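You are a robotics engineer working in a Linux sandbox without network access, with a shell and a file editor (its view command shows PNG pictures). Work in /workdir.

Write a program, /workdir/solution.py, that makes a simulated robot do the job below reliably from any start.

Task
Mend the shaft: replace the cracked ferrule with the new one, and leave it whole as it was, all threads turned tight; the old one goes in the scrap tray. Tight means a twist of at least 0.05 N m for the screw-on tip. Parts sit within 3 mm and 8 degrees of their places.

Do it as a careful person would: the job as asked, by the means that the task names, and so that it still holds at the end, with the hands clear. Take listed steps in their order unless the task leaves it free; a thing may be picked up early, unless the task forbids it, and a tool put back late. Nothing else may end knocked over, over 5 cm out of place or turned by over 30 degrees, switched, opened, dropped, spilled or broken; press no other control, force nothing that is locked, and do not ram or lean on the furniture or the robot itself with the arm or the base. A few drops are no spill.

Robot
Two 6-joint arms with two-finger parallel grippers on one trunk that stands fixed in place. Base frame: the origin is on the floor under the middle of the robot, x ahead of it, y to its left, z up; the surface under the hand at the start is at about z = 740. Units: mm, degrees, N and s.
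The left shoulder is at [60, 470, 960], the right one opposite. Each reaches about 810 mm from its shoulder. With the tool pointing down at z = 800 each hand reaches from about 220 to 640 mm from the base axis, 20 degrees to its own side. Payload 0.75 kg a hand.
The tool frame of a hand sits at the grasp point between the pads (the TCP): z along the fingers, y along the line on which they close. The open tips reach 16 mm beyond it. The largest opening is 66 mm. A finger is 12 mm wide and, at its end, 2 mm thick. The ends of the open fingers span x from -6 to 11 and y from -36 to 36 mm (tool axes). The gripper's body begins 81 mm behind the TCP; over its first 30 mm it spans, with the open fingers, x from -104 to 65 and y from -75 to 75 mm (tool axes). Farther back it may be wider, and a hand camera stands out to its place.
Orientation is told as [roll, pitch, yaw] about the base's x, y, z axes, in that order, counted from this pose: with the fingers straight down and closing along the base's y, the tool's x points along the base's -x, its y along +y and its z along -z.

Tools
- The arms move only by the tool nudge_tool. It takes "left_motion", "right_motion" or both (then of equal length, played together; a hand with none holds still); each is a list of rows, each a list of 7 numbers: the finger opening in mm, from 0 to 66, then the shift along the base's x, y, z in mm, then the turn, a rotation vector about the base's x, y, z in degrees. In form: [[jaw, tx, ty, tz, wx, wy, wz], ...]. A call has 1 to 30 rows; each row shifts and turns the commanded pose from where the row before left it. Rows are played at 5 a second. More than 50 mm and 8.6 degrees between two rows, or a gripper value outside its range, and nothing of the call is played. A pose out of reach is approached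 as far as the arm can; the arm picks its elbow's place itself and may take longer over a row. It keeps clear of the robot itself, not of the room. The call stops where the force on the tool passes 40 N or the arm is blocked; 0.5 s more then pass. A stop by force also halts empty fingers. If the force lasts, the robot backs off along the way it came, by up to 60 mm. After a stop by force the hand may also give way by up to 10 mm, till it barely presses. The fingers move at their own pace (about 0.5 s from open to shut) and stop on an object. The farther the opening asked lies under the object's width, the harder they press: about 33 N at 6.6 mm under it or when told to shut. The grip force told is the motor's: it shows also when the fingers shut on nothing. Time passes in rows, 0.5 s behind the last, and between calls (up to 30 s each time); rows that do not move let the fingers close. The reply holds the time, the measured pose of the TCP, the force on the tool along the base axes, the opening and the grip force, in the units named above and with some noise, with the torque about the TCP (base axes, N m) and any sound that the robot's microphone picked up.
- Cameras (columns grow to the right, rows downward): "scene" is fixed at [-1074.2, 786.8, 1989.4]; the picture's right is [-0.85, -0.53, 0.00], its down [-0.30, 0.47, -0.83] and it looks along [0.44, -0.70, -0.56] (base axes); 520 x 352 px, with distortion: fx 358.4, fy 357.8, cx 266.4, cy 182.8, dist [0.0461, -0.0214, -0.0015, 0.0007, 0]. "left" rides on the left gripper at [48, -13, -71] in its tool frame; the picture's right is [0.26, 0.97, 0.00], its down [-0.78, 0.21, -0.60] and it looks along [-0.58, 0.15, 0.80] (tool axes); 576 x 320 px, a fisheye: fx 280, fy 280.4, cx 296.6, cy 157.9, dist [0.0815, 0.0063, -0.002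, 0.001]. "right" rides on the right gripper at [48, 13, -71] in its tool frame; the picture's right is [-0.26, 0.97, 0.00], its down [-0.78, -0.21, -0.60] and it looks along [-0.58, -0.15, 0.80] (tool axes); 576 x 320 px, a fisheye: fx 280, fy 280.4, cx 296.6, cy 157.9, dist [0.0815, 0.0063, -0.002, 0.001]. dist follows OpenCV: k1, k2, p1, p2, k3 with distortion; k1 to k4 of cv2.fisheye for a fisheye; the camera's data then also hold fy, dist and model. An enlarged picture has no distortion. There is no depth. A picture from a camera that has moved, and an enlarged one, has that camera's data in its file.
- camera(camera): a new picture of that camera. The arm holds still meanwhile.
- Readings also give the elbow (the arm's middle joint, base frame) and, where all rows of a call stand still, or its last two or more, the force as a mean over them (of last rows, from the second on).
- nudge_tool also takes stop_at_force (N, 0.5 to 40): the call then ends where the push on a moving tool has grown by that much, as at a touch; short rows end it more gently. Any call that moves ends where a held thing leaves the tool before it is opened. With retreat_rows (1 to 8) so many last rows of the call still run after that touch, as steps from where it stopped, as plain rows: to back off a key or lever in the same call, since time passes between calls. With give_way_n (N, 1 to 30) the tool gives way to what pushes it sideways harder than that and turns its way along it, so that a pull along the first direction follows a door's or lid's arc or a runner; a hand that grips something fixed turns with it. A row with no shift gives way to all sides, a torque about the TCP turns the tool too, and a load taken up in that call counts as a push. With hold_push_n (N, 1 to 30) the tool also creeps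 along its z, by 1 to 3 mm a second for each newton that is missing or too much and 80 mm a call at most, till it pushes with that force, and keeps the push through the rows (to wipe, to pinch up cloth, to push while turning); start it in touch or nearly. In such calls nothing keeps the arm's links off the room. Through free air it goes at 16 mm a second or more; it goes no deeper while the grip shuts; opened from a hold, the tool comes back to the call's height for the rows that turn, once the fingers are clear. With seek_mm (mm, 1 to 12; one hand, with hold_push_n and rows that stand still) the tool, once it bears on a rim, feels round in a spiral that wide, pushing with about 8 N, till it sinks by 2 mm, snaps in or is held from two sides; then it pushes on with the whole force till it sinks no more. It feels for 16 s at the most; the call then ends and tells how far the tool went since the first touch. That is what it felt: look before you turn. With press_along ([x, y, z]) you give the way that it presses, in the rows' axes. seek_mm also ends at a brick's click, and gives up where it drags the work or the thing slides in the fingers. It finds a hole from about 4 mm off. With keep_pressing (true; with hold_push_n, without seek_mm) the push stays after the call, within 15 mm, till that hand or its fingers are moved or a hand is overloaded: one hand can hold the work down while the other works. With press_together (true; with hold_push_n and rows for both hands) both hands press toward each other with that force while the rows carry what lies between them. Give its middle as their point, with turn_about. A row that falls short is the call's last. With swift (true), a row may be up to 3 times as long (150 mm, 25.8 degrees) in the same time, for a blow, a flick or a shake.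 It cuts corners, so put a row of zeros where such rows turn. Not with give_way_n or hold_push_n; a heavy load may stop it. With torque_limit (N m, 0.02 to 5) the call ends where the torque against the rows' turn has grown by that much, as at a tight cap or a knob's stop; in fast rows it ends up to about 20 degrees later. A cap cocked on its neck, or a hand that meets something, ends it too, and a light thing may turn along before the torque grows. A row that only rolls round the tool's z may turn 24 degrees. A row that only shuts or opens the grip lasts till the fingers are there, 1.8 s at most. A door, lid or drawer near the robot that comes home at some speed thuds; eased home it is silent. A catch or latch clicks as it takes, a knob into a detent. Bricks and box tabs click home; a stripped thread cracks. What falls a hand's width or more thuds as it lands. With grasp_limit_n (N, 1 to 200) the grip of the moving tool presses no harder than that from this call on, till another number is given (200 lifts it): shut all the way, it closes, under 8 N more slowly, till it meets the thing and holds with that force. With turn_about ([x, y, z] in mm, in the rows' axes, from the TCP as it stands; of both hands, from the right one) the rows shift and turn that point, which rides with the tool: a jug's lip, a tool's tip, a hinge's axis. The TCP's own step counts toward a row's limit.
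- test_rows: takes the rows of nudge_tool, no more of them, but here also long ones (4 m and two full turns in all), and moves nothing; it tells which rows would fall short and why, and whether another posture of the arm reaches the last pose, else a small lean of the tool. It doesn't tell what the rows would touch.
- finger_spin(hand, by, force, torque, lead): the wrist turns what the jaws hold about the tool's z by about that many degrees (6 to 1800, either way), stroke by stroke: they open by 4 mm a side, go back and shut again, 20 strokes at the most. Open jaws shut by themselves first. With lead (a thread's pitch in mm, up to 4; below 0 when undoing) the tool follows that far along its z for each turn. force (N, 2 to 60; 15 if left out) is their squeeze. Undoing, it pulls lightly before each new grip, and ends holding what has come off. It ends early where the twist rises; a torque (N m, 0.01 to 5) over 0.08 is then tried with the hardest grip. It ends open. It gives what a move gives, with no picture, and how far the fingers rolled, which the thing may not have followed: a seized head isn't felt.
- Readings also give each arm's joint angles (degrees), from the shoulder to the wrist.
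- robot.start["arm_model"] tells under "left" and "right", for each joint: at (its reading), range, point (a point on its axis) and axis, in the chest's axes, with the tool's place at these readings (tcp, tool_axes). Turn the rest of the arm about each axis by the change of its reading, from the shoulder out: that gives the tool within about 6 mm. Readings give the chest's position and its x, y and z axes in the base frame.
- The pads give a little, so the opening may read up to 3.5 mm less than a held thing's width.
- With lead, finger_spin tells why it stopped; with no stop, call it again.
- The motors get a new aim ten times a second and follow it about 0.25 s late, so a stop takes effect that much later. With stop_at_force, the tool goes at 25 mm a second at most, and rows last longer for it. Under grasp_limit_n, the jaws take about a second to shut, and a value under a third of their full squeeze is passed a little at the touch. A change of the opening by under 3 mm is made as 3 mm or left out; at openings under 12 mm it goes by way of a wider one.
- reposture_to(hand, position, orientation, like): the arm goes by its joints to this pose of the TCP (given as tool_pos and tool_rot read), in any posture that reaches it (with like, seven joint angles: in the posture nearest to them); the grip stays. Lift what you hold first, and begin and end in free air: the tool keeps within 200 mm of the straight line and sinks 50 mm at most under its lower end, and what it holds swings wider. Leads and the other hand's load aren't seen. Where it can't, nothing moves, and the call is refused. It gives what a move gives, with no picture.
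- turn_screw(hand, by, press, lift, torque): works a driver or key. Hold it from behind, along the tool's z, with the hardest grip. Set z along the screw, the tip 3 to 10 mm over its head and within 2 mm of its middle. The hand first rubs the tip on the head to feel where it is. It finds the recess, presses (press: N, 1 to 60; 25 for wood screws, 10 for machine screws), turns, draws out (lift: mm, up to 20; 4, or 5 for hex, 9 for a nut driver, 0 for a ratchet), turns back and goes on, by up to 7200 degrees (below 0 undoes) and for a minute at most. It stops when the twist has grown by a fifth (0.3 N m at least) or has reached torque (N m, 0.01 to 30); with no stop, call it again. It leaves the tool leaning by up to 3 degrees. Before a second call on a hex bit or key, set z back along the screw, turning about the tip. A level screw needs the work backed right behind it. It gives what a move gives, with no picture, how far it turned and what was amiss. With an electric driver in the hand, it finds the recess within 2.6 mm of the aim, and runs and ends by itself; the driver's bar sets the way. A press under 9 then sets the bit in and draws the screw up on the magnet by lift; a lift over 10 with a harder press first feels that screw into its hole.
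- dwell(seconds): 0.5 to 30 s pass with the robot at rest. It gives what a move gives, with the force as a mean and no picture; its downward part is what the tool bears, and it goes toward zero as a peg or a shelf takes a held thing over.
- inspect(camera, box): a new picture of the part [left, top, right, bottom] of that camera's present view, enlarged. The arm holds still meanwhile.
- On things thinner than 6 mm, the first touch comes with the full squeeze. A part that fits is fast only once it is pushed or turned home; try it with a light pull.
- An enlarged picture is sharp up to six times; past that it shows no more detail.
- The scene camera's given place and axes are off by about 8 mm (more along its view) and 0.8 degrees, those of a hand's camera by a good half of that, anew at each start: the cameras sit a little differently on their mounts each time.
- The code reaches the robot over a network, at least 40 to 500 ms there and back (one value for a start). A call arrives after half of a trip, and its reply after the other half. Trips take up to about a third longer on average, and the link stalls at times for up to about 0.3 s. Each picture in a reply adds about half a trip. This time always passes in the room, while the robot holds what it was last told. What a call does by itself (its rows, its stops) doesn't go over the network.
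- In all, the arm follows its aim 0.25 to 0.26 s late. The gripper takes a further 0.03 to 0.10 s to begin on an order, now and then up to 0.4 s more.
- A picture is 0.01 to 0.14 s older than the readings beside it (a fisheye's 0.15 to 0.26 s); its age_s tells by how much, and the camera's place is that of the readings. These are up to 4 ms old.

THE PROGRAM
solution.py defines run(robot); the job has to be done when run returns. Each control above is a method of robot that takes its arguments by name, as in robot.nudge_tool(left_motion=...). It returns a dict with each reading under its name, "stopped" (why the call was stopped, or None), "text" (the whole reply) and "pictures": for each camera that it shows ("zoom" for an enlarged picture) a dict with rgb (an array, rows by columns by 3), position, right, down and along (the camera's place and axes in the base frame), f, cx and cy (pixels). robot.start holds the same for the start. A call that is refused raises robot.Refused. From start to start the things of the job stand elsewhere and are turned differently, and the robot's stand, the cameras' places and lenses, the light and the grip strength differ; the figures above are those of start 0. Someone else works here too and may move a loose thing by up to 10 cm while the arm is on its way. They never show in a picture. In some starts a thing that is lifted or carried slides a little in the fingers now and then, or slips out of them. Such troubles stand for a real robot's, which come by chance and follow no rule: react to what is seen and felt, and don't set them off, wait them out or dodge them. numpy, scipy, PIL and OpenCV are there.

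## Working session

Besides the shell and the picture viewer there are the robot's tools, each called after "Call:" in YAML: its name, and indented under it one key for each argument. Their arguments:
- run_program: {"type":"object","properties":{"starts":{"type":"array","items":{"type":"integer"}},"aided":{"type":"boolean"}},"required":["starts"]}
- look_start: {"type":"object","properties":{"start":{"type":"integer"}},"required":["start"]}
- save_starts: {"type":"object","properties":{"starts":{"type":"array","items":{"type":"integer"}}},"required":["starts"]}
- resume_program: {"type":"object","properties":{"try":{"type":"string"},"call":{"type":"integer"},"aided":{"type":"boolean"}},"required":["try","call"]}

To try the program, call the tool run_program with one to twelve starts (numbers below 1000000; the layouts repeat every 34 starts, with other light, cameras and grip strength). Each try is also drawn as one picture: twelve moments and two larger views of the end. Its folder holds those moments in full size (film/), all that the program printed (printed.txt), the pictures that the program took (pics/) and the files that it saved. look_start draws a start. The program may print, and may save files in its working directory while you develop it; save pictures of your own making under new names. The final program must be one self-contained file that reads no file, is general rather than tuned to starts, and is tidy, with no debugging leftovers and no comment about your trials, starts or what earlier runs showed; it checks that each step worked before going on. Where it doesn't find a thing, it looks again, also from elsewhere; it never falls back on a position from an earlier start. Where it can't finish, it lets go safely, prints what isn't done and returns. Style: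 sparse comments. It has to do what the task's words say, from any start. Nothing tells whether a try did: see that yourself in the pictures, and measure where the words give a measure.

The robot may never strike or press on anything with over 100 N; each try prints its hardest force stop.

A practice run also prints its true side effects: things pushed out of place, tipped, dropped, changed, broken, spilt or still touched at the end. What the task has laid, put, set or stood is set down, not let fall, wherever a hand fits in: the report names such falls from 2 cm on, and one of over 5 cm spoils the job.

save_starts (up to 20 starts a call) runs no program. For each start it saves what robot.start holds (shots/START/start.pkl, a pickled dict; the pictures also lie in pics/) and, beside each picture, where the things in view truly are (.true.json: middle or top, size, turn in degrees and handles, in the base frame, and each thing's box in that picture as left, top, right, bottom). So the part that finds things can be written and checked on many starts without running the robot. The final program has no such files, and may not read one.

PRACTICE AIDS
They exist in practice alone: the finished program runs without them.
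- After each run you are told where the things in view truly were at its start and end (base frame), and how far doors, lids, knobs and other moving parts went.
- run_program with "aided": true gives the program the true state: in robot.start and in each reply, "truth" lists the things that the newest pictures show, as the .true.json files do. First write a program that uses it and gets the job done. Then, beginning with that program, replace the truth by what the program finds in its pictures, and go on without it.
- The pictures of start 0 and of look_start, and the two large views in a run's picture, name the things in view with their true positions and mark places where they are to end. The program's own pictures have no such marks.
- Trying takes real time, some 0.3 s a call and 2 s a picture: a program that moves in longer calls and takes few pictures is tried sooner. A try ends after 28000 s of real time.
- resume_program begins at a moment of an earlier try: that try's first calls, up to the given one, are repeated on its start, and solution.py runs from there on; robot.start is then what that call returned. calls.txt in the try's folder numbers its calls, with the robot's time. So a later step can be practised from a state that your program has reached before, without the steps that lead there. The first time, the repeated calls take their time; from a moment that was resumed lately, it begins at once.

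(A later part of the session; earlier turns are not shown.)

```bash
cd /workdir && cat src/30_arm.py && sed -n 1,330p src/40_job.py
```

```text
# ---------------------------------------------------------------- arms

LINKS = np.array([[0, 0, 0], [59.55, 0, 300], [0, 0, 200], [0, 0, 100], [0, 0, 104.7], [0, 0, 95.0]])
JOINT_LOW = np.array([-60, -60, 27, -120, 14, -170.0])
JOINT_HIGH = np.array([120, 67, 150, 120, 122, 170.0])
SAG = np.array([0.0, 1.1, 0.45, 0.0, 0.1, 0.0])
FRICTION = np.array([0.12, 0.72, 0.3, 0.08, 0.1, 0.15])


class Arm:
    """One arm: its calibration, its camera, and moves that allow for the joints' friction."""

    def __init__(self, robot, side):
        self.robot, self.side = robot, side
        self.sign = 1 if side == "left" else -1
        self.shoulder = np.array(robot.start["arm_model"][side]["point"][1]) + robot.start["chest position"]
        self.errors, self.sightings = np.zeros(9), []
        self.trim = np.zeros(6)
        self.jaw, self.load, self.held = 66.0, None, None
        self.note(robot.start)
        self.command = self.chain(self.joints)[0]
        picture = robot.start["pictures"][side]
        self.lens = Shot(picture, None)
        axes = turn(turn_vector(self.command[:3, :3].T @ np.c_[picture["right"], picture["down"], picture["along"]]))
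        self.mount = frame(carry(inverse(self.command), picture["position"]), axes)

    def chain(self, joints):
        """The tool's pose and Jacobian by the drawing."""
        axes, place, pivots, hinges = np.eye(3), self.shoulder, [], []
        for index, (angle, link) in enumerate(zip(joints, LINKS)):
            hinge = np.array([0.0, 1.0, 0.0]) if index in (1, 2, 4) else -self.sign * UP
            pivots.append(place)
            hinges.append(axes @ hinge)
            axes = axes @ turn(hinge * angle)
            place = place + axes @ link
        hinges = np.array(hinges)
        return frame(place, axes), np.vstack([np.radians(np.cross(hinges, place - pivots)).T, hinges.T])

    def pose_at(self, joints, errors=None):
        errors = self.errors if errors is None else errors
        return frame(errors[6:]) @ self.chain(joints + errors[:6])[0]

    def joints_for(self, pose, spare=0.0):
        """The readings at which the tool truly has this pose, or None where it is out of reach."""
        wrist = pose[:3, 3] - pose[:3, 2] * LINKS[4:, 2].sum() - self.shoulder - self.errors[6:]
        upper, fore, span = norm(LINKS[1]), LINKS[2:4, 2].sum(), norm(wrist)
        if not 150 < span < upper + fore:
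            return None
        kink = np.degrees(np.arctan2(LINKS[1, 0], LINKS[1, 2]))
        lift = np.degrees(np.arccos((upper ** 2 + span ** 2 - fore ** 2) / (2 * upper * span)))
        shoulder = np.degrees(np.arctan2(norm(wrist[:2]), wrist[2])) - lift - kink
        elbow = np.degrees(np.arccos((span ** 2 - upper ** 2 - fore ** 2) / (2 * upper * fore))) + kink
        rest = (turn(UP * bearing(wrist)) @ turn((0, shoulder + elbow, 0))).T @ pose[:3, :3]
        joints = np.array([-self.sign * bearing(wrist), shoulder, elbow, -self.sign * bearing(rest[:, 2]),
                           tilt_of(rest), -self.sign * bearing(rest[2] * (-1, 1, 0))]) - self.errors[:6]
        return joints if ((joints > JOINT_LOW + spare) & (joints < JOINT_HIGH - spare)).all() else None

    @property
    def pose(self):
        return self.pose_at(self.joints)

    @property
    def eye(self):
        return self.pose @ self.mount

    @property
    def height(self):
        return height_of(self.pose)

    def note(self, reply):
        """Take in a reply; the tool's position sharpens the coarser joint readings."""
        joints = np.delete(np.array(reply[self.side + "_joint angles"], float), 2)
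        pose, jacobian = self.chain(joints)
        slopes = jacobian[:3]
        miss = np.array(reply[self.side + "_tool_pos"]) - pose[:3, 3]
        self.joints = joints + slopes.T @ np.linalg.solve(slopes @ slopes.T + 2 * np.eye(3), miss)
        self.gap = float(reply[self.side + "_finger_gap"])
        self.force = np.array(reply.get(self.side + "_mean force", reply[self.side + "_ft_force"]), float)
        self.reply = reply

    def burden(self, joints):
        """The shoulder's sag and friction grow with the hand's reach."""
        reach = norm((carry(self.chain(joints)[0], -100 * UP) - self.shoulder)[:2])
        return np.array([1, reach / 500, 1, 1, 1, 1])

    def aim(self, joints, way=0.0):
        """The motor aims that bring the joints here, each coming the given way (-1 to 1)."""
        return joints - self.trim + (way * FRICTION - SAG) * self.burden(joints)

    def sync(self):
        """Give the arm an outright command, so that the rows count from a known pose."""
        self.trim = np.zeros(6)
        pose = self.chain(self.aim(self.joints))[0]
        position = np.round(pose[:3, 3], 1)
        angles = np.round(Rotation.from_matrix(pose[:3, :3] @ DOWNWARD).as_euler("xyz", degrees=True), 1)
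        with suppress(self.robot.Refused):
            self.note(self.robot.reposture_to(hand=self.side, position=position.tolist(), orientation=angles.tolist(),
                                              like=self.reply[self.side + "_joint angles"]))
            self.command = frame(position, Rotation.from_euler("xyz", angles, degrees=True).as_matrix() @ DOWNWARD)

    def play(self, aims, **options):
        """Send motor aims (joint angles), one to a row; None keeps the last aim."""
        rows, poses, last = [], [], self.command
        for aim in aims:
            goal = last if aim is None else self.chain(aim)[0]
            count = 2
            while count > 1:
                shift, swing = goal[:3, 3] - last[:3, 3], turn_vector(goal[:3, :3] @ last[:3, :3].T)
                rolls = norm(shift) < 0.1 and norm(np.cross(swing, last[:3, 2])) < 0.05
                count = int(max(norm(shift) / 49, norm(swing) / (23 if rolls else 8.5))) + 1
                shift, swing = np.round(shift / count, 1), np.round(swing / count, 2)
                last = frame(last[:3, 3] + shift, turn(swing) @ last[:3, :3])
                rows.append([float(v) for v in (self.jaw, *shift, *swing)])
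                poses.append(last)
        for first in range(0, len(rows), 30):
            batch = rows[first:first + 30]
            self.note(self.robot.nudge_tool(**{self.side + "_motion": batch}, **options))
            self.command = poses[first + len(batch) - 1]
            stop = self.reply["stopped"] or "out of reach" in self.reply["text"] and "it fell short"
            if stop:
                self.command = self.chain(self.aim(self.joints))[0]
            if self.load and self.gap < 6:
                lost, self.load = self.load, None
                raise Trouble("the %s slipped out of the fingers" % lost.name)
            if stop:
                raise Trouble("the %s arm stopped: %s" % (self.side, stop))

    def follow(self, path, rest=1, free=True):
        """Bring the joints along a path, each aim led by the joint's sag and friction."""
        start = self.joints
        ways = np.tanh(np.diff([start] + path, axis=0) * len(path) / 0.04)
        self.play([self.aim(start, ways[0]), *map(self.aim, path, ways)] + [None] * rest)
        if free:
            if abs(self.force[2]) > 12 or norm(self.miss(self.pose_at(path[-1]))) > 25:
                raise Trouble("something is in the %s arm's way" % self.side)
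            self.trim = np.clip(self.trim + 0.35 * np.clip(self.joints - path[-1], -1, 1), -2.5, 2.5)

    def glide(self, goal, pace=25.0, **options):
        """Move the tool in a straight line, by pace mm a row at most."""
        start = self.pose
        swing = norm(turn_vector(goal[:3, :3] @ start[:3, :3].T))
        count = int(max(norm(goal[:3, 3] - start[:3, 3]) / pace, swing / 7.0)) + 1
        path = [self.joints_for(blend(start, goal, (k + 1) / count)) for k in range(count)]
        if path[-1] is None:
            raise Trouble("a place is out of the %s arm's reach" % self.side)
        self.follow([joints for joints in path if joints is not None], **options)

    def travel(self, goal):
        """Go a long way: the tool in a straight line, turning as the joints would have it."""
        start, end = self.joints, self.joints_for(goal)
        if end is None:
            raise Trouble("a place is out of the %s arm's reach" % self.side)
        origin = self.pose[:3, 3]
        count = int(max(norm(goal[:3, 3] - origin) / 25, abs(end - start).max() / 7)) + 2
        path = []
        for share in np.arange(1, count + 1) / count:
            joints = start + share * (end - start)
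            straight = self.joints_for(frame(origin + share * (goal[:3, 3] - origin), self.pose_at(joints)[:3, :3]))
            path.append(joints if straight is None or abs(straight - joints).max() > 25 else straight)
        self.follow(path, rest=2)

    def outward(self, point):
        return bearing(np.asarray(point)[:2] - self.shoulder[:2])

    def viewpoints(self, point, height, swing, least):
        """Poses with the fingertips at this height whose camera looks down at the point, the steepest first."""
        for lean in range(least, 50, 4):
            axes = attitude(self.outward(point) + swing, lean)
            sight = axes @ (-0.25, 0.0, 1.0)
            place = UP * (TABLE + height) - axes[:, 2] * FINGERTIP
            eye = place + axes @ self.mount[:3, 3]
            pose = frame(place + point - eye - sight * (point[2] - eye[2]) / sight[2], axes)
            if self.joints_for(pose, 4) is not None:
                yield pose

    def viewpoint(self, point, height, swing, least):
        for share in (1, 0.5, 0.25, 0):
            for pose in self.viewpoints(point, height, share * swing, least):
                return pose
        raise Trouble("a place is out of the %s arm's sight" % self.side)

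    def retire(self):
        self.travel(frame(self.shoulder + (220, -50 * self.sign, 100), DOWNWARD))

    def miss(self, goal):
        tip = (0, 0, FINGERTIP)
        return carry(goal, tip) - carry(self.pose, tip)

    def settle(self, goal, across, upright, tries=20):
        for _ in range(tries):
            miss = self.miss(goal)
            swing = norm(turn_vector(goal[:3, :3] @ self.pose[:3, :3].T))
            if norm(miss[:2]) < across and abs(miss[2]) < upright and swing < 1.3:
                return True
            self.glide(goal, 8)
        return False

    def set_jaw(self, opening, **options):
        self.jaw = float(opening)
        self.play([None], **options)

    def resistance(self):
        """The torque against a clockwise turn of the hand."""
        return -float(self.reply[self.side + "_moment"] @ self.chain(self.joints)[0][:3, 2])

    def _shot(self, picture):
        shot = Shot(picture, self.eye)
        for hull in finger_hulls(self.gap):
            shot.cover(carry(self.pose, hull), 4)
        return shot

    def look(self):
        shot = self._shot(self.robot.camera(camera=self.side)["pictures"][self.side])
        if self.load:
            shot.cover(self.load.outline(self.pose @ self.held, 1), 2)
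        return shot

    def zoom(self, points, margin=8):
        """An enlarged picture that holds these points (base frame)."""
        pixels = np.clip(self.lens.project(carry(inverse(self.eye), points)), 0, self.lens.size)
        low, high = pixels.min(0), pixels.max(0)
        half = float(np.clip((high - low).max() / 2 + margin, 46, self.lens.size[1] / 2))
        middle = np.clip((low + high) / 2, half, self.lens.size - half)
        box = [int(v) for v in (*(middle - half), *(middle + half))]
        return self._shot(self.robot.inspect(camera=self.side, box=box)["pictures"]["zoom"])

    def find_mount(self):
        """Place the camera on the hand by the outline of the fingers."""
        edges = finger_edges(self.gap)
        shot = self.zoom(carry(self.pose, edges[:, :3]), 16)
        shot.clear[:] = 1
        given = inverse(self.mount)
        guesses = [frame(unit(given[:3, 3]) * depth) @ given for depth in range(-18, 19, 3)]
        fits = [fit_edges(shot, lambda eye: edges, frame(guess[:3, 3], given[:3, :3]), [9, 9, 9, 0.2, 0.2, 0.3],
                          (24, 14, 8, 4, 2), given)
                for guess in search_edges(shot, lambda eye: edges, guesses, 150, keep=3)]
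        pose, support = max(fits, key=lambda fit: fit[1])
        if support > 0.7:
            self.mount = inverse(pose)
        return support > 0.7

    def calibrate(self, seen, block):
        """Refit the joints' offsets and the shoulder's place to the views of the block."""
        self.sightings = self.sightings[:4] + self.sightings[4:][-4:] + [(self.joints, seen)]
        top = frame((0, 0, 110))
        back = inverse(block @ top)

        def misses(errors):
            rows = [untwist(back @ self.pose_at(joints, errors) @ self.mount @ pose @ top) * (3, 3, 2, 5, 5, 5)
                    for joints, pose in self.sightings]
            rows[-1] *= (4, 4, 3, 1, 1, 1)
            return np.r_[np.ravel(rows), errors / (20, 1.2, 1.2, 2, 2, 2, 200, 200, 4)]

        self.errors = least_squares(misses, self.errors, x_scale="jac", method="lm", max_nfev=80).x


# ---------------------------------------------------------------- the job

SQUEEZE, FIRM_SQUEEZE, HARDEST = 20, 28, 200
TOUCH = 5.0
TIGHT = 0.06  # the twist asked for, plus the wrist's own friction


class Job:
    def __init__(self, robot):
        self.arms = [Arm(robot, side) for side in ("left", "right")]
        self.old = Part("cracked ferrule", 80, 20, 4.2, 4.7, WHITE)
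        self.new = Part("new ferrule", 80, 20, 4.2, 4.7, WHITE)
        self.collar = Part("collar", 100, 8, 2.85, 3.45, BRASS)
        self.tip = Part("tip", 108, 12, 2.85, 3.45, BLUE)
        self.parts = [self.old, self.new, self.collar, self.tip]
        self.bench = Bench(self.parts)
        self.arm = self.worker = self.arms[0]
        self.stance = None
        self.outlooks = cycle([(300, 55), (300, 20), (220, 60)])
        self.troubles = (Trouble, robot.Refused)

    # ---- moving about

    def rise(self):
        if self.arm.height < CRUISE - 10:
            self.arm.glide(aloft(self.arm.pose), 20)

    def go(self, goal, jaw=None):
        """Up, across and down."""
        arm = self.arm
        if norm(arm.miss(goal)[:2]) > 12 or norm(untwist(inverse(arm.pose) @ goal)[3:]) > 20:
            self.rise()
            arm.jaw = arm.jaw if jaw is None else jaw
            arm.travel(aloft(goal))
        arm.jaw = arm.jaw if jaw is None else jaw
        if norm(arm.miss(goal)) > 4 and min(arm.height, height_of(goal)) < CRUISE - 1 or norm(arm.miss(goal)) > 15:
            arm.glide(goal, 15)

    def use(self, arm):
        """Hand the bench over to this arm."""
        if arm is not self.arm:
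            self.rise()
            self.arm.retire()
            self.arm = arm
        if not arm.sightings:
            self.learn()

    # ---- looking

    def level(self):
        return max([80] + [part.seat + 2 * part.half for part in self.parts if part.mounted])

    def fit_block(self, block, wide=False):
        """A close picture of the block, the block's pose in the camera and the support for it."""
        arm, level = self.arm, self.level()
        shot = arm.zoom(carry(block, np.r_[rim((40, 66, 25)), rim((15, 15, 126))]), 25 if wide else 4)
        if arm.load:
            shot.cover(arm.load.outline(arm.pose @ arm.held, 0.7), 2)

        def model(eye):
            return block_edges(eye, level)

        guess = inverse(arm.eye) @ block
        if wide:
            guesses = [frame(unit(guess[:3, 3]) * depth) @ guess @ twist([0, 0, 25, x, y, z]) @ frame(-25 * UP)
                       for depth in (-8, 8) for x in (-3, 0, 3) for y in (-3, 0, 3) for z in (-4, 0, 4)]
            fits = [fit_edges(shot, model, pose, [15, 15, 15, 5, 5, 5], (16, 12, 8, 5, 3, 2))
                    for pose in search_edges(shot, model, guesses, 130, keep=4, shrink=4)]
        else:
            fits = [fit_edges(shot, model, pose, [4, 4, 4, 1, 1, 1], anchor=guess)
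                    for pose in [guess] + search_edges(shot, model, [guess], 40)]
        return (shot, *max(fits, key=lambda fit: fit[1]))

    def see_block(self):
        """Look at the block and true the arm on it."""
        for wide in (False, True):
            shot, seen, support = self.fit_block(self.bench.block, wide)
            if support > 0.6:
                self.arm.calibrate(seen, self.bench.block)
                shot.eye = self.bench.block @ inverse(seen)
                return shot
        raise Trouble("the clamp block is not in sight")

    def learn(self):
        """Calibrate the arm in use on its fingertips and on the block, seen from three sides."""
        arm, bench = self.arm, self.bench
        middle = carry(bench.block, 70 * UP)
        for swing in (0, 35, -35, 70, -70):
            self.go(arm.viewpoint(middle, 175, swing, 6), 40)
            if not arm.find_mount():
                continue
            guess = sight_shaft(arm.look(), None if arm is self.worker else bench.block)[1]
            _, seen, support = self.fit_block(frame(guess[:3, 3], bench.block[:3, :3]), wide=True)
            if support > 0.65:
                break
        else:
            raise Trouble("the shaft was not found")
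        if arm is self.worker:
            found = arm.eye @ seen
            bench.block = frame((*found[:2, 3], TABLE), turn(UP * bearing(found[:, 0])))
        arm.calibrate(seen, bench.block)
        for swing in (50, -50):
            self.go(arm.viewpoint(carry(bench.block, 70 * UP), CRUISE, swing, 20))
            self.see_block()

    def survey(self, centre, span, count):
        """Pictures that together cover the bench round a centre."""
        arm, bench = self.arm, self.bench
        cells = np.array([(x, y, TABLE) for x, y in GRID[::14, ::14].reshape(-1, 2)])
        cells = cells[(abs(cells - centre)[:, :2].max(1) < span) & (abs(cells[:, 0] - 400) < 190)
                      & (bench.clearance(cells) > -10)]
        poses = [frame((x, y, TABLE + 260), attitude(arm.outward((x, y)) + arm.sign * swing, lean))
                 for x in (290, 360, 430) for y in centre[1] + np.arange(-240, 241, 60)
                 for swing in (-30, 0, 30, 60) for lean in (-22, -6)]
        poses = [pose for pose in poses if arm.joints_for(pose, 4) is not None and arm.sign * pose[1, 3] > -150]
        if not arm.load:
            self.rise()
            arm.set_jaw(66)
        lens, gains = arm.look(), []
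        for pose in poses:
            local = carry(inverse(pose @ arm.mount), cells)
            gains.append(lens.shows(lens.project(local)) * (310 / np.linalg.norm(local, axis=1)) ** 3)
        have, shots = np.zeros(len(cells)), []
        for _ in range(min(count, len(poses))):
            best = int(np.sqrt(have + np.array(gains)).sum(1).argmax())
            have += gains.pop(best)
            self.go(poses.pop(best))
            shots.append(arm.look())
            shots[-1].cover(carry(bench.block, np.r_[rim((18, 18, 30)), rim((18, 18, 124))]), 2)
        return shots

    def map_bench(self, count=6):
        """Find the tray, the leaflet and the bare mat."""
        bench = self.bench
        shots = self.survey(bench.block[:3, 3], 300, count)
        mats = [mat for mat in map(Shot.mat_colour, shots) if mat is not None]
        if not mats:
            raise Trouble("the bench mat was not found")
        bench.mat = np.median(mats, 0)
        ground = TopView(shots, 3)
        bench.leaflet, bench.room = ground.leaflet() or bench.leaflet, ground.room()
        score, tray = TopView(shots, 15).tray()
        bench.tray = tray if score > 0.5 else None
        return shots

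    def go_and_see(self, point):
        """Go where the shaft does not hide the point, if there is such a place."""
        arm, options = self.arm, []
        for swing in (0, 45, -45):
            for pose in arm.viewpoints(point, CRUISE, swing, 4):
                if self.bench.clearance(carry(pose, HAND_CORNERS)).min() > 15:
                    sight = np.linspace(point, carry(pose, arm.mount[:3, 3]), 40)
                    sight = sight[sight[:, 2] < TABLE + 125] - self.bench.block[:3, 3]
                    options.append((-min(np.linalg.norm(sight[:, :2], axis=1).min(), 35), pose))
                    break
        if options:
            self.go(cheapest(options)[1], None if arm.load else 50)
        return bool(options)

    def examine(self, part, point):
        """Look closely for the part round a point on the bench."""
        if not self.go_and_see(point):
            return False
        shot = self.arm.zoom(point + rim((56, 56, 0)))
        for support, pose in part.find(shot, [frame(point, axes) for axes in part.rests()], 22):
            taken = any(norm(other.pose[:2, 3] - pose[:2, 3]) < 10 for other in self.parts
                        if other is not part and other.pose is not None)
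            if support > 0.6 and not taken and part.is_like(shot, pose, self.bench.mat):
                part.pose = pose
                return True
        return False

    def search(self, part, shots):
        """Examine the specks of the part's colour that these pictures show, and the top of the block."""
        bench, view, cells = self.bench, TopView(shots, 4 + part.half), plane(4 + part.half)
        score = view.specks(part.hue) * view.bounds() * (bench.clearance(plane(0)) > 3)
        score[GRID[..., 0] > bench.block[0, 3] + 170] *= 0.3
        score[beyond(bench.block, BLOCK, cells) < 9] *= 0.3
        if bench.tray is not None:
            score[abs(beyond(bench.tray, TRAY, cells)) < 12] *= 0.4
        points = [cells[cell] for value, cell in peaks(score, 8, 20) if value > 0]
        points += [carry(bench.block, (0, y, BLOCK[2] + part.half)) for y in (-20, 20)]
        return any(self.examine(part, point) for point in points)

    def locate(self, part):
        """Find a loose part: where it was last, else anywhere on the bench."""
        self.use(self.worker)
        if part.pose is not None and self.examine(part, part.pose[:3, 3]):
            return
        part.pose = None
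        for arm, count in ((self.worker, 7), (self.worker, 14), (self.arms[1], 10)):
            self.use(arm)
            if self.search(part, self.map_bench(count)):
                return
        raise Trouble("the %s was not found" % part.name)

    def see_loose(self, part):
        sight = unit(part.pose[:3, 3] - self.arm.eye[:3, 3])
        guesses = [frame(sight * depth) @ part.pose for depth in (0, -5, 5)]
        support, pose = part.find(self.arm.zoom(part.outline(part.pose, 8)), guesses, 8)[0]
        if support < 0.42:
            raise Trouble("the %s is no longer where it was" % part.name)
        part.pose = pose

    def unmask(self, shot):
        """Mask no more of a picture than the fingers' ends, to see what is between them."""
        shot.clear[:] = 1
        for hull in finger_hulls(self.arm.gap + 2.5)[:2]:
            shot.cover(carry(self.arm.pose, hull), 0)
        return shot

    def see_on_shaft(self, part, low=0.0, high=None):
        """Look for the part on the shaft; gives its lift over its seat, or None."""
        shot, seat = self.unmask(self.see_block()), self.bench.seat(part)
        high = STUD_TOP - part.seat if high is None else high
        fits = [fit_edges(shot, part.edges_on_stud, inverse(shot.eye) @ raised(seat, lift),
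                          (0.15, 0.15, 2, 0.3, 0.3, 0.01), (8, 5, 3, 2)) for lift in np.arange(low, high + 0.1)]
        for seen, support in sorted(fits, key=lambda fit: -fit[1]):
            pose = shot.eye @ seen
            *aside, lift = pose[:3, 3] - seat[:3, 3]
            if support > 0.4 and norm(aside) < 2.5 and lift > -2 and part.has_colour(shot, pose, self.bench.mat):
                part.pose = raised(seat, max(lift, 0.0))
                return float(lift)
        return None

    def check_shaft(self, part):
        """The part's lift as seen from the side, or None where it is not on the shaft."""
        self.use(self.worker)
        for swing in (0, 40):
            self.go(self.arm.viewpoint(carry(self.bench.block, 95 * UP), 145, swing, 30), 50)
            lift = self.see_on_shaft(part)
            if lift is not None:
                break
        if lift is None and part.mounted:
            part.pose = None
        part.mounted = lift is not None
        return lift

    def see_held(self):
        """Refit the pose of the part in the fingers."""
        arm, part = self.arm, self.arm.load
        shot = self.unmask(arm.zoom(part.outline(arm.pose @ arm.held, 6)))
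        back, lean = inverse(arm.mount), lean_of(arm.held)
        guesses = [back @ frame(arm.held[:3, 3] * (1, 0, 1) + slide * UP, attitude(0, lean + change).T)
                   for slide in (0, -4, 4) for change in (0, -6, 6, -12, 12, -20, 20)]
        fits = []
        for slid in guesses[:1] + search_edges(shot, part.edges, guesses, 90, keep=5):
            held = arm.mount @ slid
            guess = back @ frame(held[:3, 3], attitude(0, lean_of(held)).T)
            fits.append(fit_edges(shot, part.edges, guess, (3, 0.5, 3, 0.05, 0.7, 0.01)))
        seen, support = max(fits, key=lambda fit: fit[1] + 0.05 * (fit is fits[0]))
        if support > 0.4:
            arm.held = arm.mount @ seen
        return support > 0.4

    def is_bare(self, point, hue, radius):
        """Whether nothing but this colour shows round a point."""
        if not self.go_and_see(point):
            return False
        shot = self.arm.look()
        points = np.stack([arc(point, ring, 0, 180, 24)[:, :3] for ring in np.linspace(3, radius, 6)])
        tones = shot.tones(points, self.bench.mat)[shot.shows(shot.pixels(points))]
        return len(tones) > 40 and (likeness(tones, hue, 0.14) > 0.37).mean() > 0.96

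    # ---- handling

    def close_in(self, part, tool):
        """Bring the open fingers to their place round a part."""
        leeway = 1.0 if part.pose[2, 2] < 0.5 else 0.3 + 0.2 * part.half
        if not self.arm.settle(tool, 1.0, leeway):
            raise Trouble("the hand does not come to rest at the %s" % part.name)

    def shut(self, part, squeeze=SQUEEZE):
        self.arm.set_jaw(0, grasp_limit_n=squeeze)
        if self.arm.gap > 13.5:
            self.arm.set_jaw(0)
        if not 9 < self.arm.gap < 14.5:
            raise Trouble("the fingers missed the %s" % part.name)

    def hold(self, part):
        held = inverse(self.arm.pose) @ part.pose
        self.arm.load, self.arm.held = part, frame(held[:3, 3] * (1, 0, 1), attitude(0, lean_of(held)).T)
        part.mounted, part.pose = False, None

    def let_go(self):
        arm = self.arm
        if arm.load:
            arm.load.pose, arm.load = arm.pose @ arm.held, None
        arm.set_jaw(GRIP_OPENING - 3)

    def lower(self, goal, step, further):
        """Step straight down to the goal and this much further; gives the height left at a touch, or None."""
        arm = self.arm
        for height in np.arange(-arm.miss(goal)[2] - step, -further - step, -step):
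            arm.glide(raised(goal, height), 2, free=False)
            if arm.force[2] > TOUCH:
                return -arm.miss(goal)[2]
        return None

    def pick(self, part, tool):
        """Take a part from the bench, steering by the camera on the way down."""
        arm = self.arm
        grip = inverse(part.pose) @ tool
        height = 2 * part.depth(part.pose) + 7
        self.go(backed(tool, 55), 40)
        self.see_loose(part)
        arm.glide(backed(part.pose @ grip, height), 15)
        self.see_loose(part)
        arm.jaw = GRIP_OPENING
        arm.glide(backed(part.pose @ grip, height - 3), 3, rest=2)
        arm.glide(backed(part.pose @ grip, 2.5), 5)
        self.close_in(part, part.pose @ grip)
        self.shut(part)
        self.hold(part)
        self.rise()
        self.see_held()

    def set_down(self, tool, point):
        arm, part = self.arm, self.arm.load
        self.go(raised(tool, 20))
        self.see_held()
        tool = raised(tool, point[2] + part.depth(tool @ arm.held) - (tool @ arm.held)[2, 3])
        arm.glide(raised(tool, 5), 3)
        self.lower(tool, 1.5, 6)
        self.let_go()
        arm.glide(raised(arm.pose, 22), 6)

    def put_away(self, into_tray=False):
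        """Set the held part down in the tray or on bare mat, with a last look at the place."""
        arm, bench = self.arm, self.bench
```

```bash
cd /workdir && sed -n 330,760p src/40_job.py
```

```text
        arm, bench = self.arm, self.bench
        for last_try in (False, False, True):
            if into_tray:
                points = [] if bench.tray is None else [carry(bench.tray, TRAY_FLOOR * UP)]
            else:
                points = bench.spots({arm, self.worker})
            options = []
            for rank, point in enumerate(points):
                cost, tool = bench.placing(arm, arm.load, arm.held, point)
                options.append((cost + rank, tool, point))
            if cheapest(options)[0] < np.inf:
                _, tool, point = cheapest(options)
                if self.is_bare(point, *((STEEL, 28) if into_tray else (MAT, 18))) or last_try:
                    return self.set_down(tool, point)
            self.map_bench()
        if not into_tray:
            raise Trouble("there is no place for the %s" % arm.load.name)
        self.put_away()

    def park(self, part):
        """Stand a loose part on the mat where the working arm can take it well."""
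        options = []
        for arm in self.arms:
            for spot in self.bench.spots({arm, self.worker})[:3]:
                cost, tool = self.bench.grip(arm, part, spot)
                options.append((cost + 15 * (arm is not self.worker), tool, arm))
        if cheapest(options)[0] == np.inf:
            raise Trouble("no hand can get at the %s" % part.name)
        _, tool, arm = cheapest(options)
        self.use(arm)
        self.pick(part, tool)
        self.put_away()

    def fetch(self, part, point, arms):
        """Get a loose part into one of these hands so that it can be set upright at the point."""
        for _ in range(5):
            self.locate(part)
            for arm in arms:
                cost, tool = self.bench.grip(arm, part, point, self.stance[0] if part.domed else 12)
                if cost < 90:
                    self.use(arm)
                    return self.pick(part, tool)
            self.park(part)
        raise Trouble("the %s could not be taken up" % part.name)

    def reach_on_shaft(self, part, yaw, lean):
        """Bring the open fingers round a part on the shaft."""
        arm = self.arm
        self.go(raised(grip_pose(part, yaw, lean), max(2 * part.half + 8, 124 - part.foot())), GRIP_OPENING)
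        lift = part.foot() - part.seat
        if self.see_on_shaft(part, max(lift - 2, 0), lift + 1) is None:
            raise Trouble("the %s is not where it was on the shaft" % part.name)
        arm.glide(raised(grip_pose(part, yaw, lean), 2), 5)
        self.see_block()
        self.close_in(part, grip_pose(part, yaw, lean))

    def draw_off(self, part):
        """Lift the gripped part straight off the stud."""
        arm = self.arm
        start, clear = arm.pose, STUD_TOP + 8 - part.foot()
        self.hold(part)
        for height in np.linspace(0, clear, int(clear / 12) + 2)[1:]:
            arm.glide(raised(start, height), 2.5, free=False)
        self.rise()
        self.see_held()

    def put_on(self, part):
        """Lower the held part over the stud till it bears."""
        arm, bench = self.arm, self.bench
        seat, over = carry(bench.block, UP * part.seat), STUD_TOP - part.seat
        goal = None
        for _ in range(8):
            cost, tool = bench.placing(arm, part, arm.held, seat)
            lean = wrap(2 * lean_of(arm.held)) / 2
            if cost == np.inf or part.domed and abs(lean - self.stance[0]) > 40:
                break
            yaw = self.stance[2] if part.domed and abs(lean - self.stance[0]) < 2.5 else yaw_of(tool)
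            last, goal = goal, frame(seat + UP * part.half, attitude(yaw, lean)) @ frame(-arm.held[:3, 3])
            self.go(raised(goal, over + 14))
            if last is None:
                self.see_held()
                continue
            self.see_block()
            arm.settle(raised(goal, over + 5), 1.0, 1.5, 4)
            self.see_block()
            arm.settle(raised(goal, over + 3), 0.5, 1.5, 12)
            lift = self.lower(raised(goal, over), 1.5, 5.5)
            if part.domed and (lift is None or lift < -0.9):
                return
            if lift is None:
                arm.glide(raised(goal, 1), 1.5, free=False)
                self.lower(goal, 1.5, 2)
                return
            goal = None
        self.put_away()
        raise Trouble("the %s does not go onto the shaft" % part.name)

    # ---- the thread

    def stroke(self, angle):
        """Swing the hand round the shaft, following the thread if the fingers are shut."""
        arm, block = self.arm, self.bench.block
        rise = PITCH * angle / 360 * (arm.jaw == 0)
        shares = np.linspace(0, 1, int(abs(angle) / (6 if self.stance[0] else 21)) + 2)
        if self.stance[0]:
            path = [arm.joints_for(block @ twist(share * np.r_[rise * UP, angle * UP]) @ inverse(block) @ arm.pose)
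                    for share in shares[1:]]
            arm.follow([joints for joints in path if joints is not None], rest=int(arm.jaw > 0), free=arm.jaw > 0)
        else:
            aim = arm.aim(arm.joints_for(raised(arm.pose, rise)))
            arm.play([aim + np.eye(6)[5] * arm.sign * angle * share for share in shares])

    def swing_back(self, yaw):
        """Open and return to this yaw for a new grip on the tip; gives the tip's lift."""
        arm, tip = self.arm, self.tip
        lean, first, last = self.stance
        self.let_go()
        middle = (first + last) / 2
        self.stroke(yaw - middle - wrap(yaw_of(arm.pose) - middle))
        before = tip.foot() - tip.seat
        lift = self.see_on_shaft(tip, before - 3, before + 2)
        if lift is None:
            raise Trouble("the tip is not where it was on the shaft")
        self.close_in(tip, grip_pose(tip, yaw, lean))
        return lift

    def comes_free(self):
        """Try the gripped tip with a light pull."""
        arm, tip = self.arm, self.tip
        start, before = arm.pose, tip.pose
        for height in np.arange(2, 8, 1.2):
            arm.glide(raised(start, height), 2, free=False)
            if arm.force[2] < -TOUCH - 1:
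                return False
            if -arm.miss(start)[2] > 3:
                break
        low = tip.foot() - tip.seat
        lift = self.see_on_shaft(tip, low, low + 6)
        if lift is not None and lift < low + 2:
            return False
        tip.pose = raised(before, 0.4 - arm.miss(start)[2])
        return True

    def unscrew(self):
        lean, first, last = self.stance
        self.reach_on_shaft(self.tip, first, lean)
        for _ in range(int(3600 / (last - first))):
            self.shut(self.tip, FIRM_SQUEEZE if self.tip.foot() < self.tip.seat + 0.3 else SQUEEZE)
            self.stroke(last - first)
            if self.tip.foot() > self.tip.seat + 3.9 and self.comes_free():
                return self.draw_off(self.tip)
            self.swing_back(first)
        raise Trouble("the tip does not come off")

    def screw_on(self):
        """Turn the tip, which is between the fingers, down till the twist keeps over the mark."""
        arm, tip = self.arm, self.tip
        _, first, last = self.stance
        lifts, per_turn = [tip.foot() - tip.seat], int(np.ceil(360 / (last - first)))
        excess = 0.0
        for _ in range(int(4000 / (last - first))):
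            near_home = lifts[-1] < 1.6
            stalled = len(lifts) > per_turn and lifts[-1] > lifts[-1 - per_turn] - 0.3
            self.shut(tip, (HARDEST if stalled else FIRM_SQUEEZE) if near_home else SQUEEZE)
            if stalled and not near_home:
                self.lower(arm.pose, 1.0, 3)
            grip, left = carry(inverse(arm.pose), tip.pose[:3, 3]), last - first
            while left > 3 and norm((carry(arm.pose, grip) - tip.pose[:3, 3])[:2]) < 2.5:
                angle = min(left, (5 if excess else 20) if near_home or stalled else 360)
                self.stroke(-angle)
                left -= angle
                excess = max(0.0, excess + min(arm.resistance() - TIGHT, 0.05))
                if excess > 0.16:
                    self.let_go()
                    return near_home
            lifts.append(self.swing_back(last))
        return False

    # ---- the steps

    def find_shaft(self, _):
        """Look over the bench with both hands; the one nearer to the shaft does the work."""
        sightings, (inward, yaw) = [], next(self.outlooks)
        for arm in self.arms:
            self.arm = arm
            arm.errors, arm.sightings = np.zeros(9), []
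            arm.sync()
            arm.travel(frame(arm.shoulder + (260, -inward * arm.sign, 60), attitude(-yaw * arm.sign, -10)))
            sightings.append(sight_shaft(arm.look()))
        block = self.bench.block = max(sightings, key=lambda sighting: sighting[0])[1]
        self.arms.sort(key=lambda arm: norm(arm.shoulder - block[:3, 3]) - 15 * arm.sign)
        self.worker, self.arm = self.arms
        for part in (self.old, self.collar, self.tip):
            part.mounted = True
        self.use(self.worker)
        for part in (self.old, self.collar, self.tip):
            part.pose = self.bench.seat(part)
        self.stance = stance_for(self.worker, self.tip)

    def take_off(self, part):
        self.use(self.worker)
        arm, bench = self.arm, self.bench
        if part.mounted and part.domed:
            self.unscrew()
        elif part.mounted:
            points = bench.spots([arm])
            if part.cracked and bench.tray is not None:
                points.insert(0, carry(bench.tray, TRAY_FLOOR * UP))
            tools = (bench.grip(arm, part, point) for point in points)
            tool = next((tool for cost, tool in tools if cost < np.inf), None)
            if tool is None:
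                raise Trouble("there is no place for the %s" % part.name)
            self.reach_on_shaft(part, yaw_of(tool), lean_of(inverse(tool)))
            self.shut(part)
            self.draw_off(part)
        if arm.load:
            self.put_away(into_tray=part.cracked)
        else:
            self.locate(part)

    def scrap(self, part):
        """See that the part is in the tray, and put it there if it is not."""
        for _ in range(4):
            if self.arm.load:
                self.put_away(into_tray=True)
            self.use(self.worker)
            for count in (6, 14):
                self.map_bench(count)
                if self.bench.tray is not None:
                    break
            else:
                raise Trouble("the scrap tray was not found")
            self.locate(part)
            if self.bench.in_tray(part):
                return
            self.fetch(part, carry(self.bench.tray, TRAY_FLOOR * UP), self.arms)
        raise Trouble("the %s does not stay in the tray" % part.name)

    def fit(self, part):
        arm, bench = self.worker, self.bench
        if self.arm.load and self.arm is not arm:
            self.put_away()
        if not part.mounted:
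            if not arm.load:
                self.fetch(part, carry(bench.block, UP * part.seat), [arm])
            self.put_on(part)
            part.mounted, part.pose, arm.load = True, arm.pose @ arm.held, None
        elif not part.domed and part.foot() > part.seat + 1.2:
            self.reach_on_shaft(part, arm.outward(part.pose[:3, 3]) + 40, 20)
            self.shut(part)
            arm.glide(raised(arm.pose, part.seat - part.foot() - 1), 1.5, free=False)
        if part.domed:
            self.tighten()
        else:
            self.let_go()
        arm.glide(raised(arm.pose, max(130 - arm.height, 5)), 6)
        lift = self.check_shaft(part)
        if lift is None or lift > 1.2:
            raise Trouble("the %s is not in its place" % part.name)

    def tighten(self):
        arm, (lean, _, last) = self.arm, self.stance
        if arm.jaw or norm(turn_vector(arm.pose[:3, :3] @ attitude(last, lean).T)) > 4:
            self.let_go()
            arm.glide(raised(arm.pose, 15), 4)
            self.reach_on_shaft(self.tip, last, lean)
        if not self.screw_on():
            self.rise()
            self.unscrew()
            raise Trouble("the tip does not screw home")

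    def recover(self, part):
        """Get into free air and see whether the part is on the shaft."""
        arm = self.arm
        if not arm.load:
            self.let_go()
        self.rise()
        arm.sync()
        if part and not arm.load and not (part.cracked and self.new.mounted or part is self.new and self.old.mounted):
            self.check_shaft(part)

    def attempt(self, step, part):
        for tries_left in range(5, -1, -1):
            try:
                if tries_left < 5:
                    self.recover(part)
                return step(part)
            except self.troubles:
                if not tries_left:
                    raise

    def leave(self):
        """Set down what is still held and take the hand clear."""
        arm = self.arm
        if arm.load:
            with suppress(*self.troubles):
                self.put_away()
        with suppress(*self.troubles):
            if arm.load:
                self.lower(raised(arm.pose, -arm.height), 3, 0)
        with suppress(*self.troubles):
            self.let_go()
            self.rise()
            arm.retire()

    def work(self):
        steps = [("find the shaft", self.find_shaft, None),
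                 ("find the new ferrule", self.locate, self.new),
                 ("unscrew the tip and set it aside", self.take_off, self.tip),
                 ("set the collar aside", self.take_off, self.collar),
                 ("take off the cracked ferrule", self.take_off, self.old),
                 ("put it in the scrap tray", self.scrap, self.old),
                 ("fit the new ferrule", self.fit, self.new),
                 ("fit the collar", self.fit, self.collar),
                 ("screw the tip on tight", self.fit, self.tip),
                 ("check the scrap tray", self.scrap, self.old)]
        try:
            while steps:
                self.attempt(*steps[0][1:])
                steps.pop(0)
        except Exception as trouble:
            print("Stopped: %s. Not done: %s." % (trouble, ", ".join(step[0] for step in steps)))
        else:
            print("The shaft is mended and the cracked ferrule is in the scrap tray.")
        self.leave()


def run(robot):
    Job(robot).work()
```

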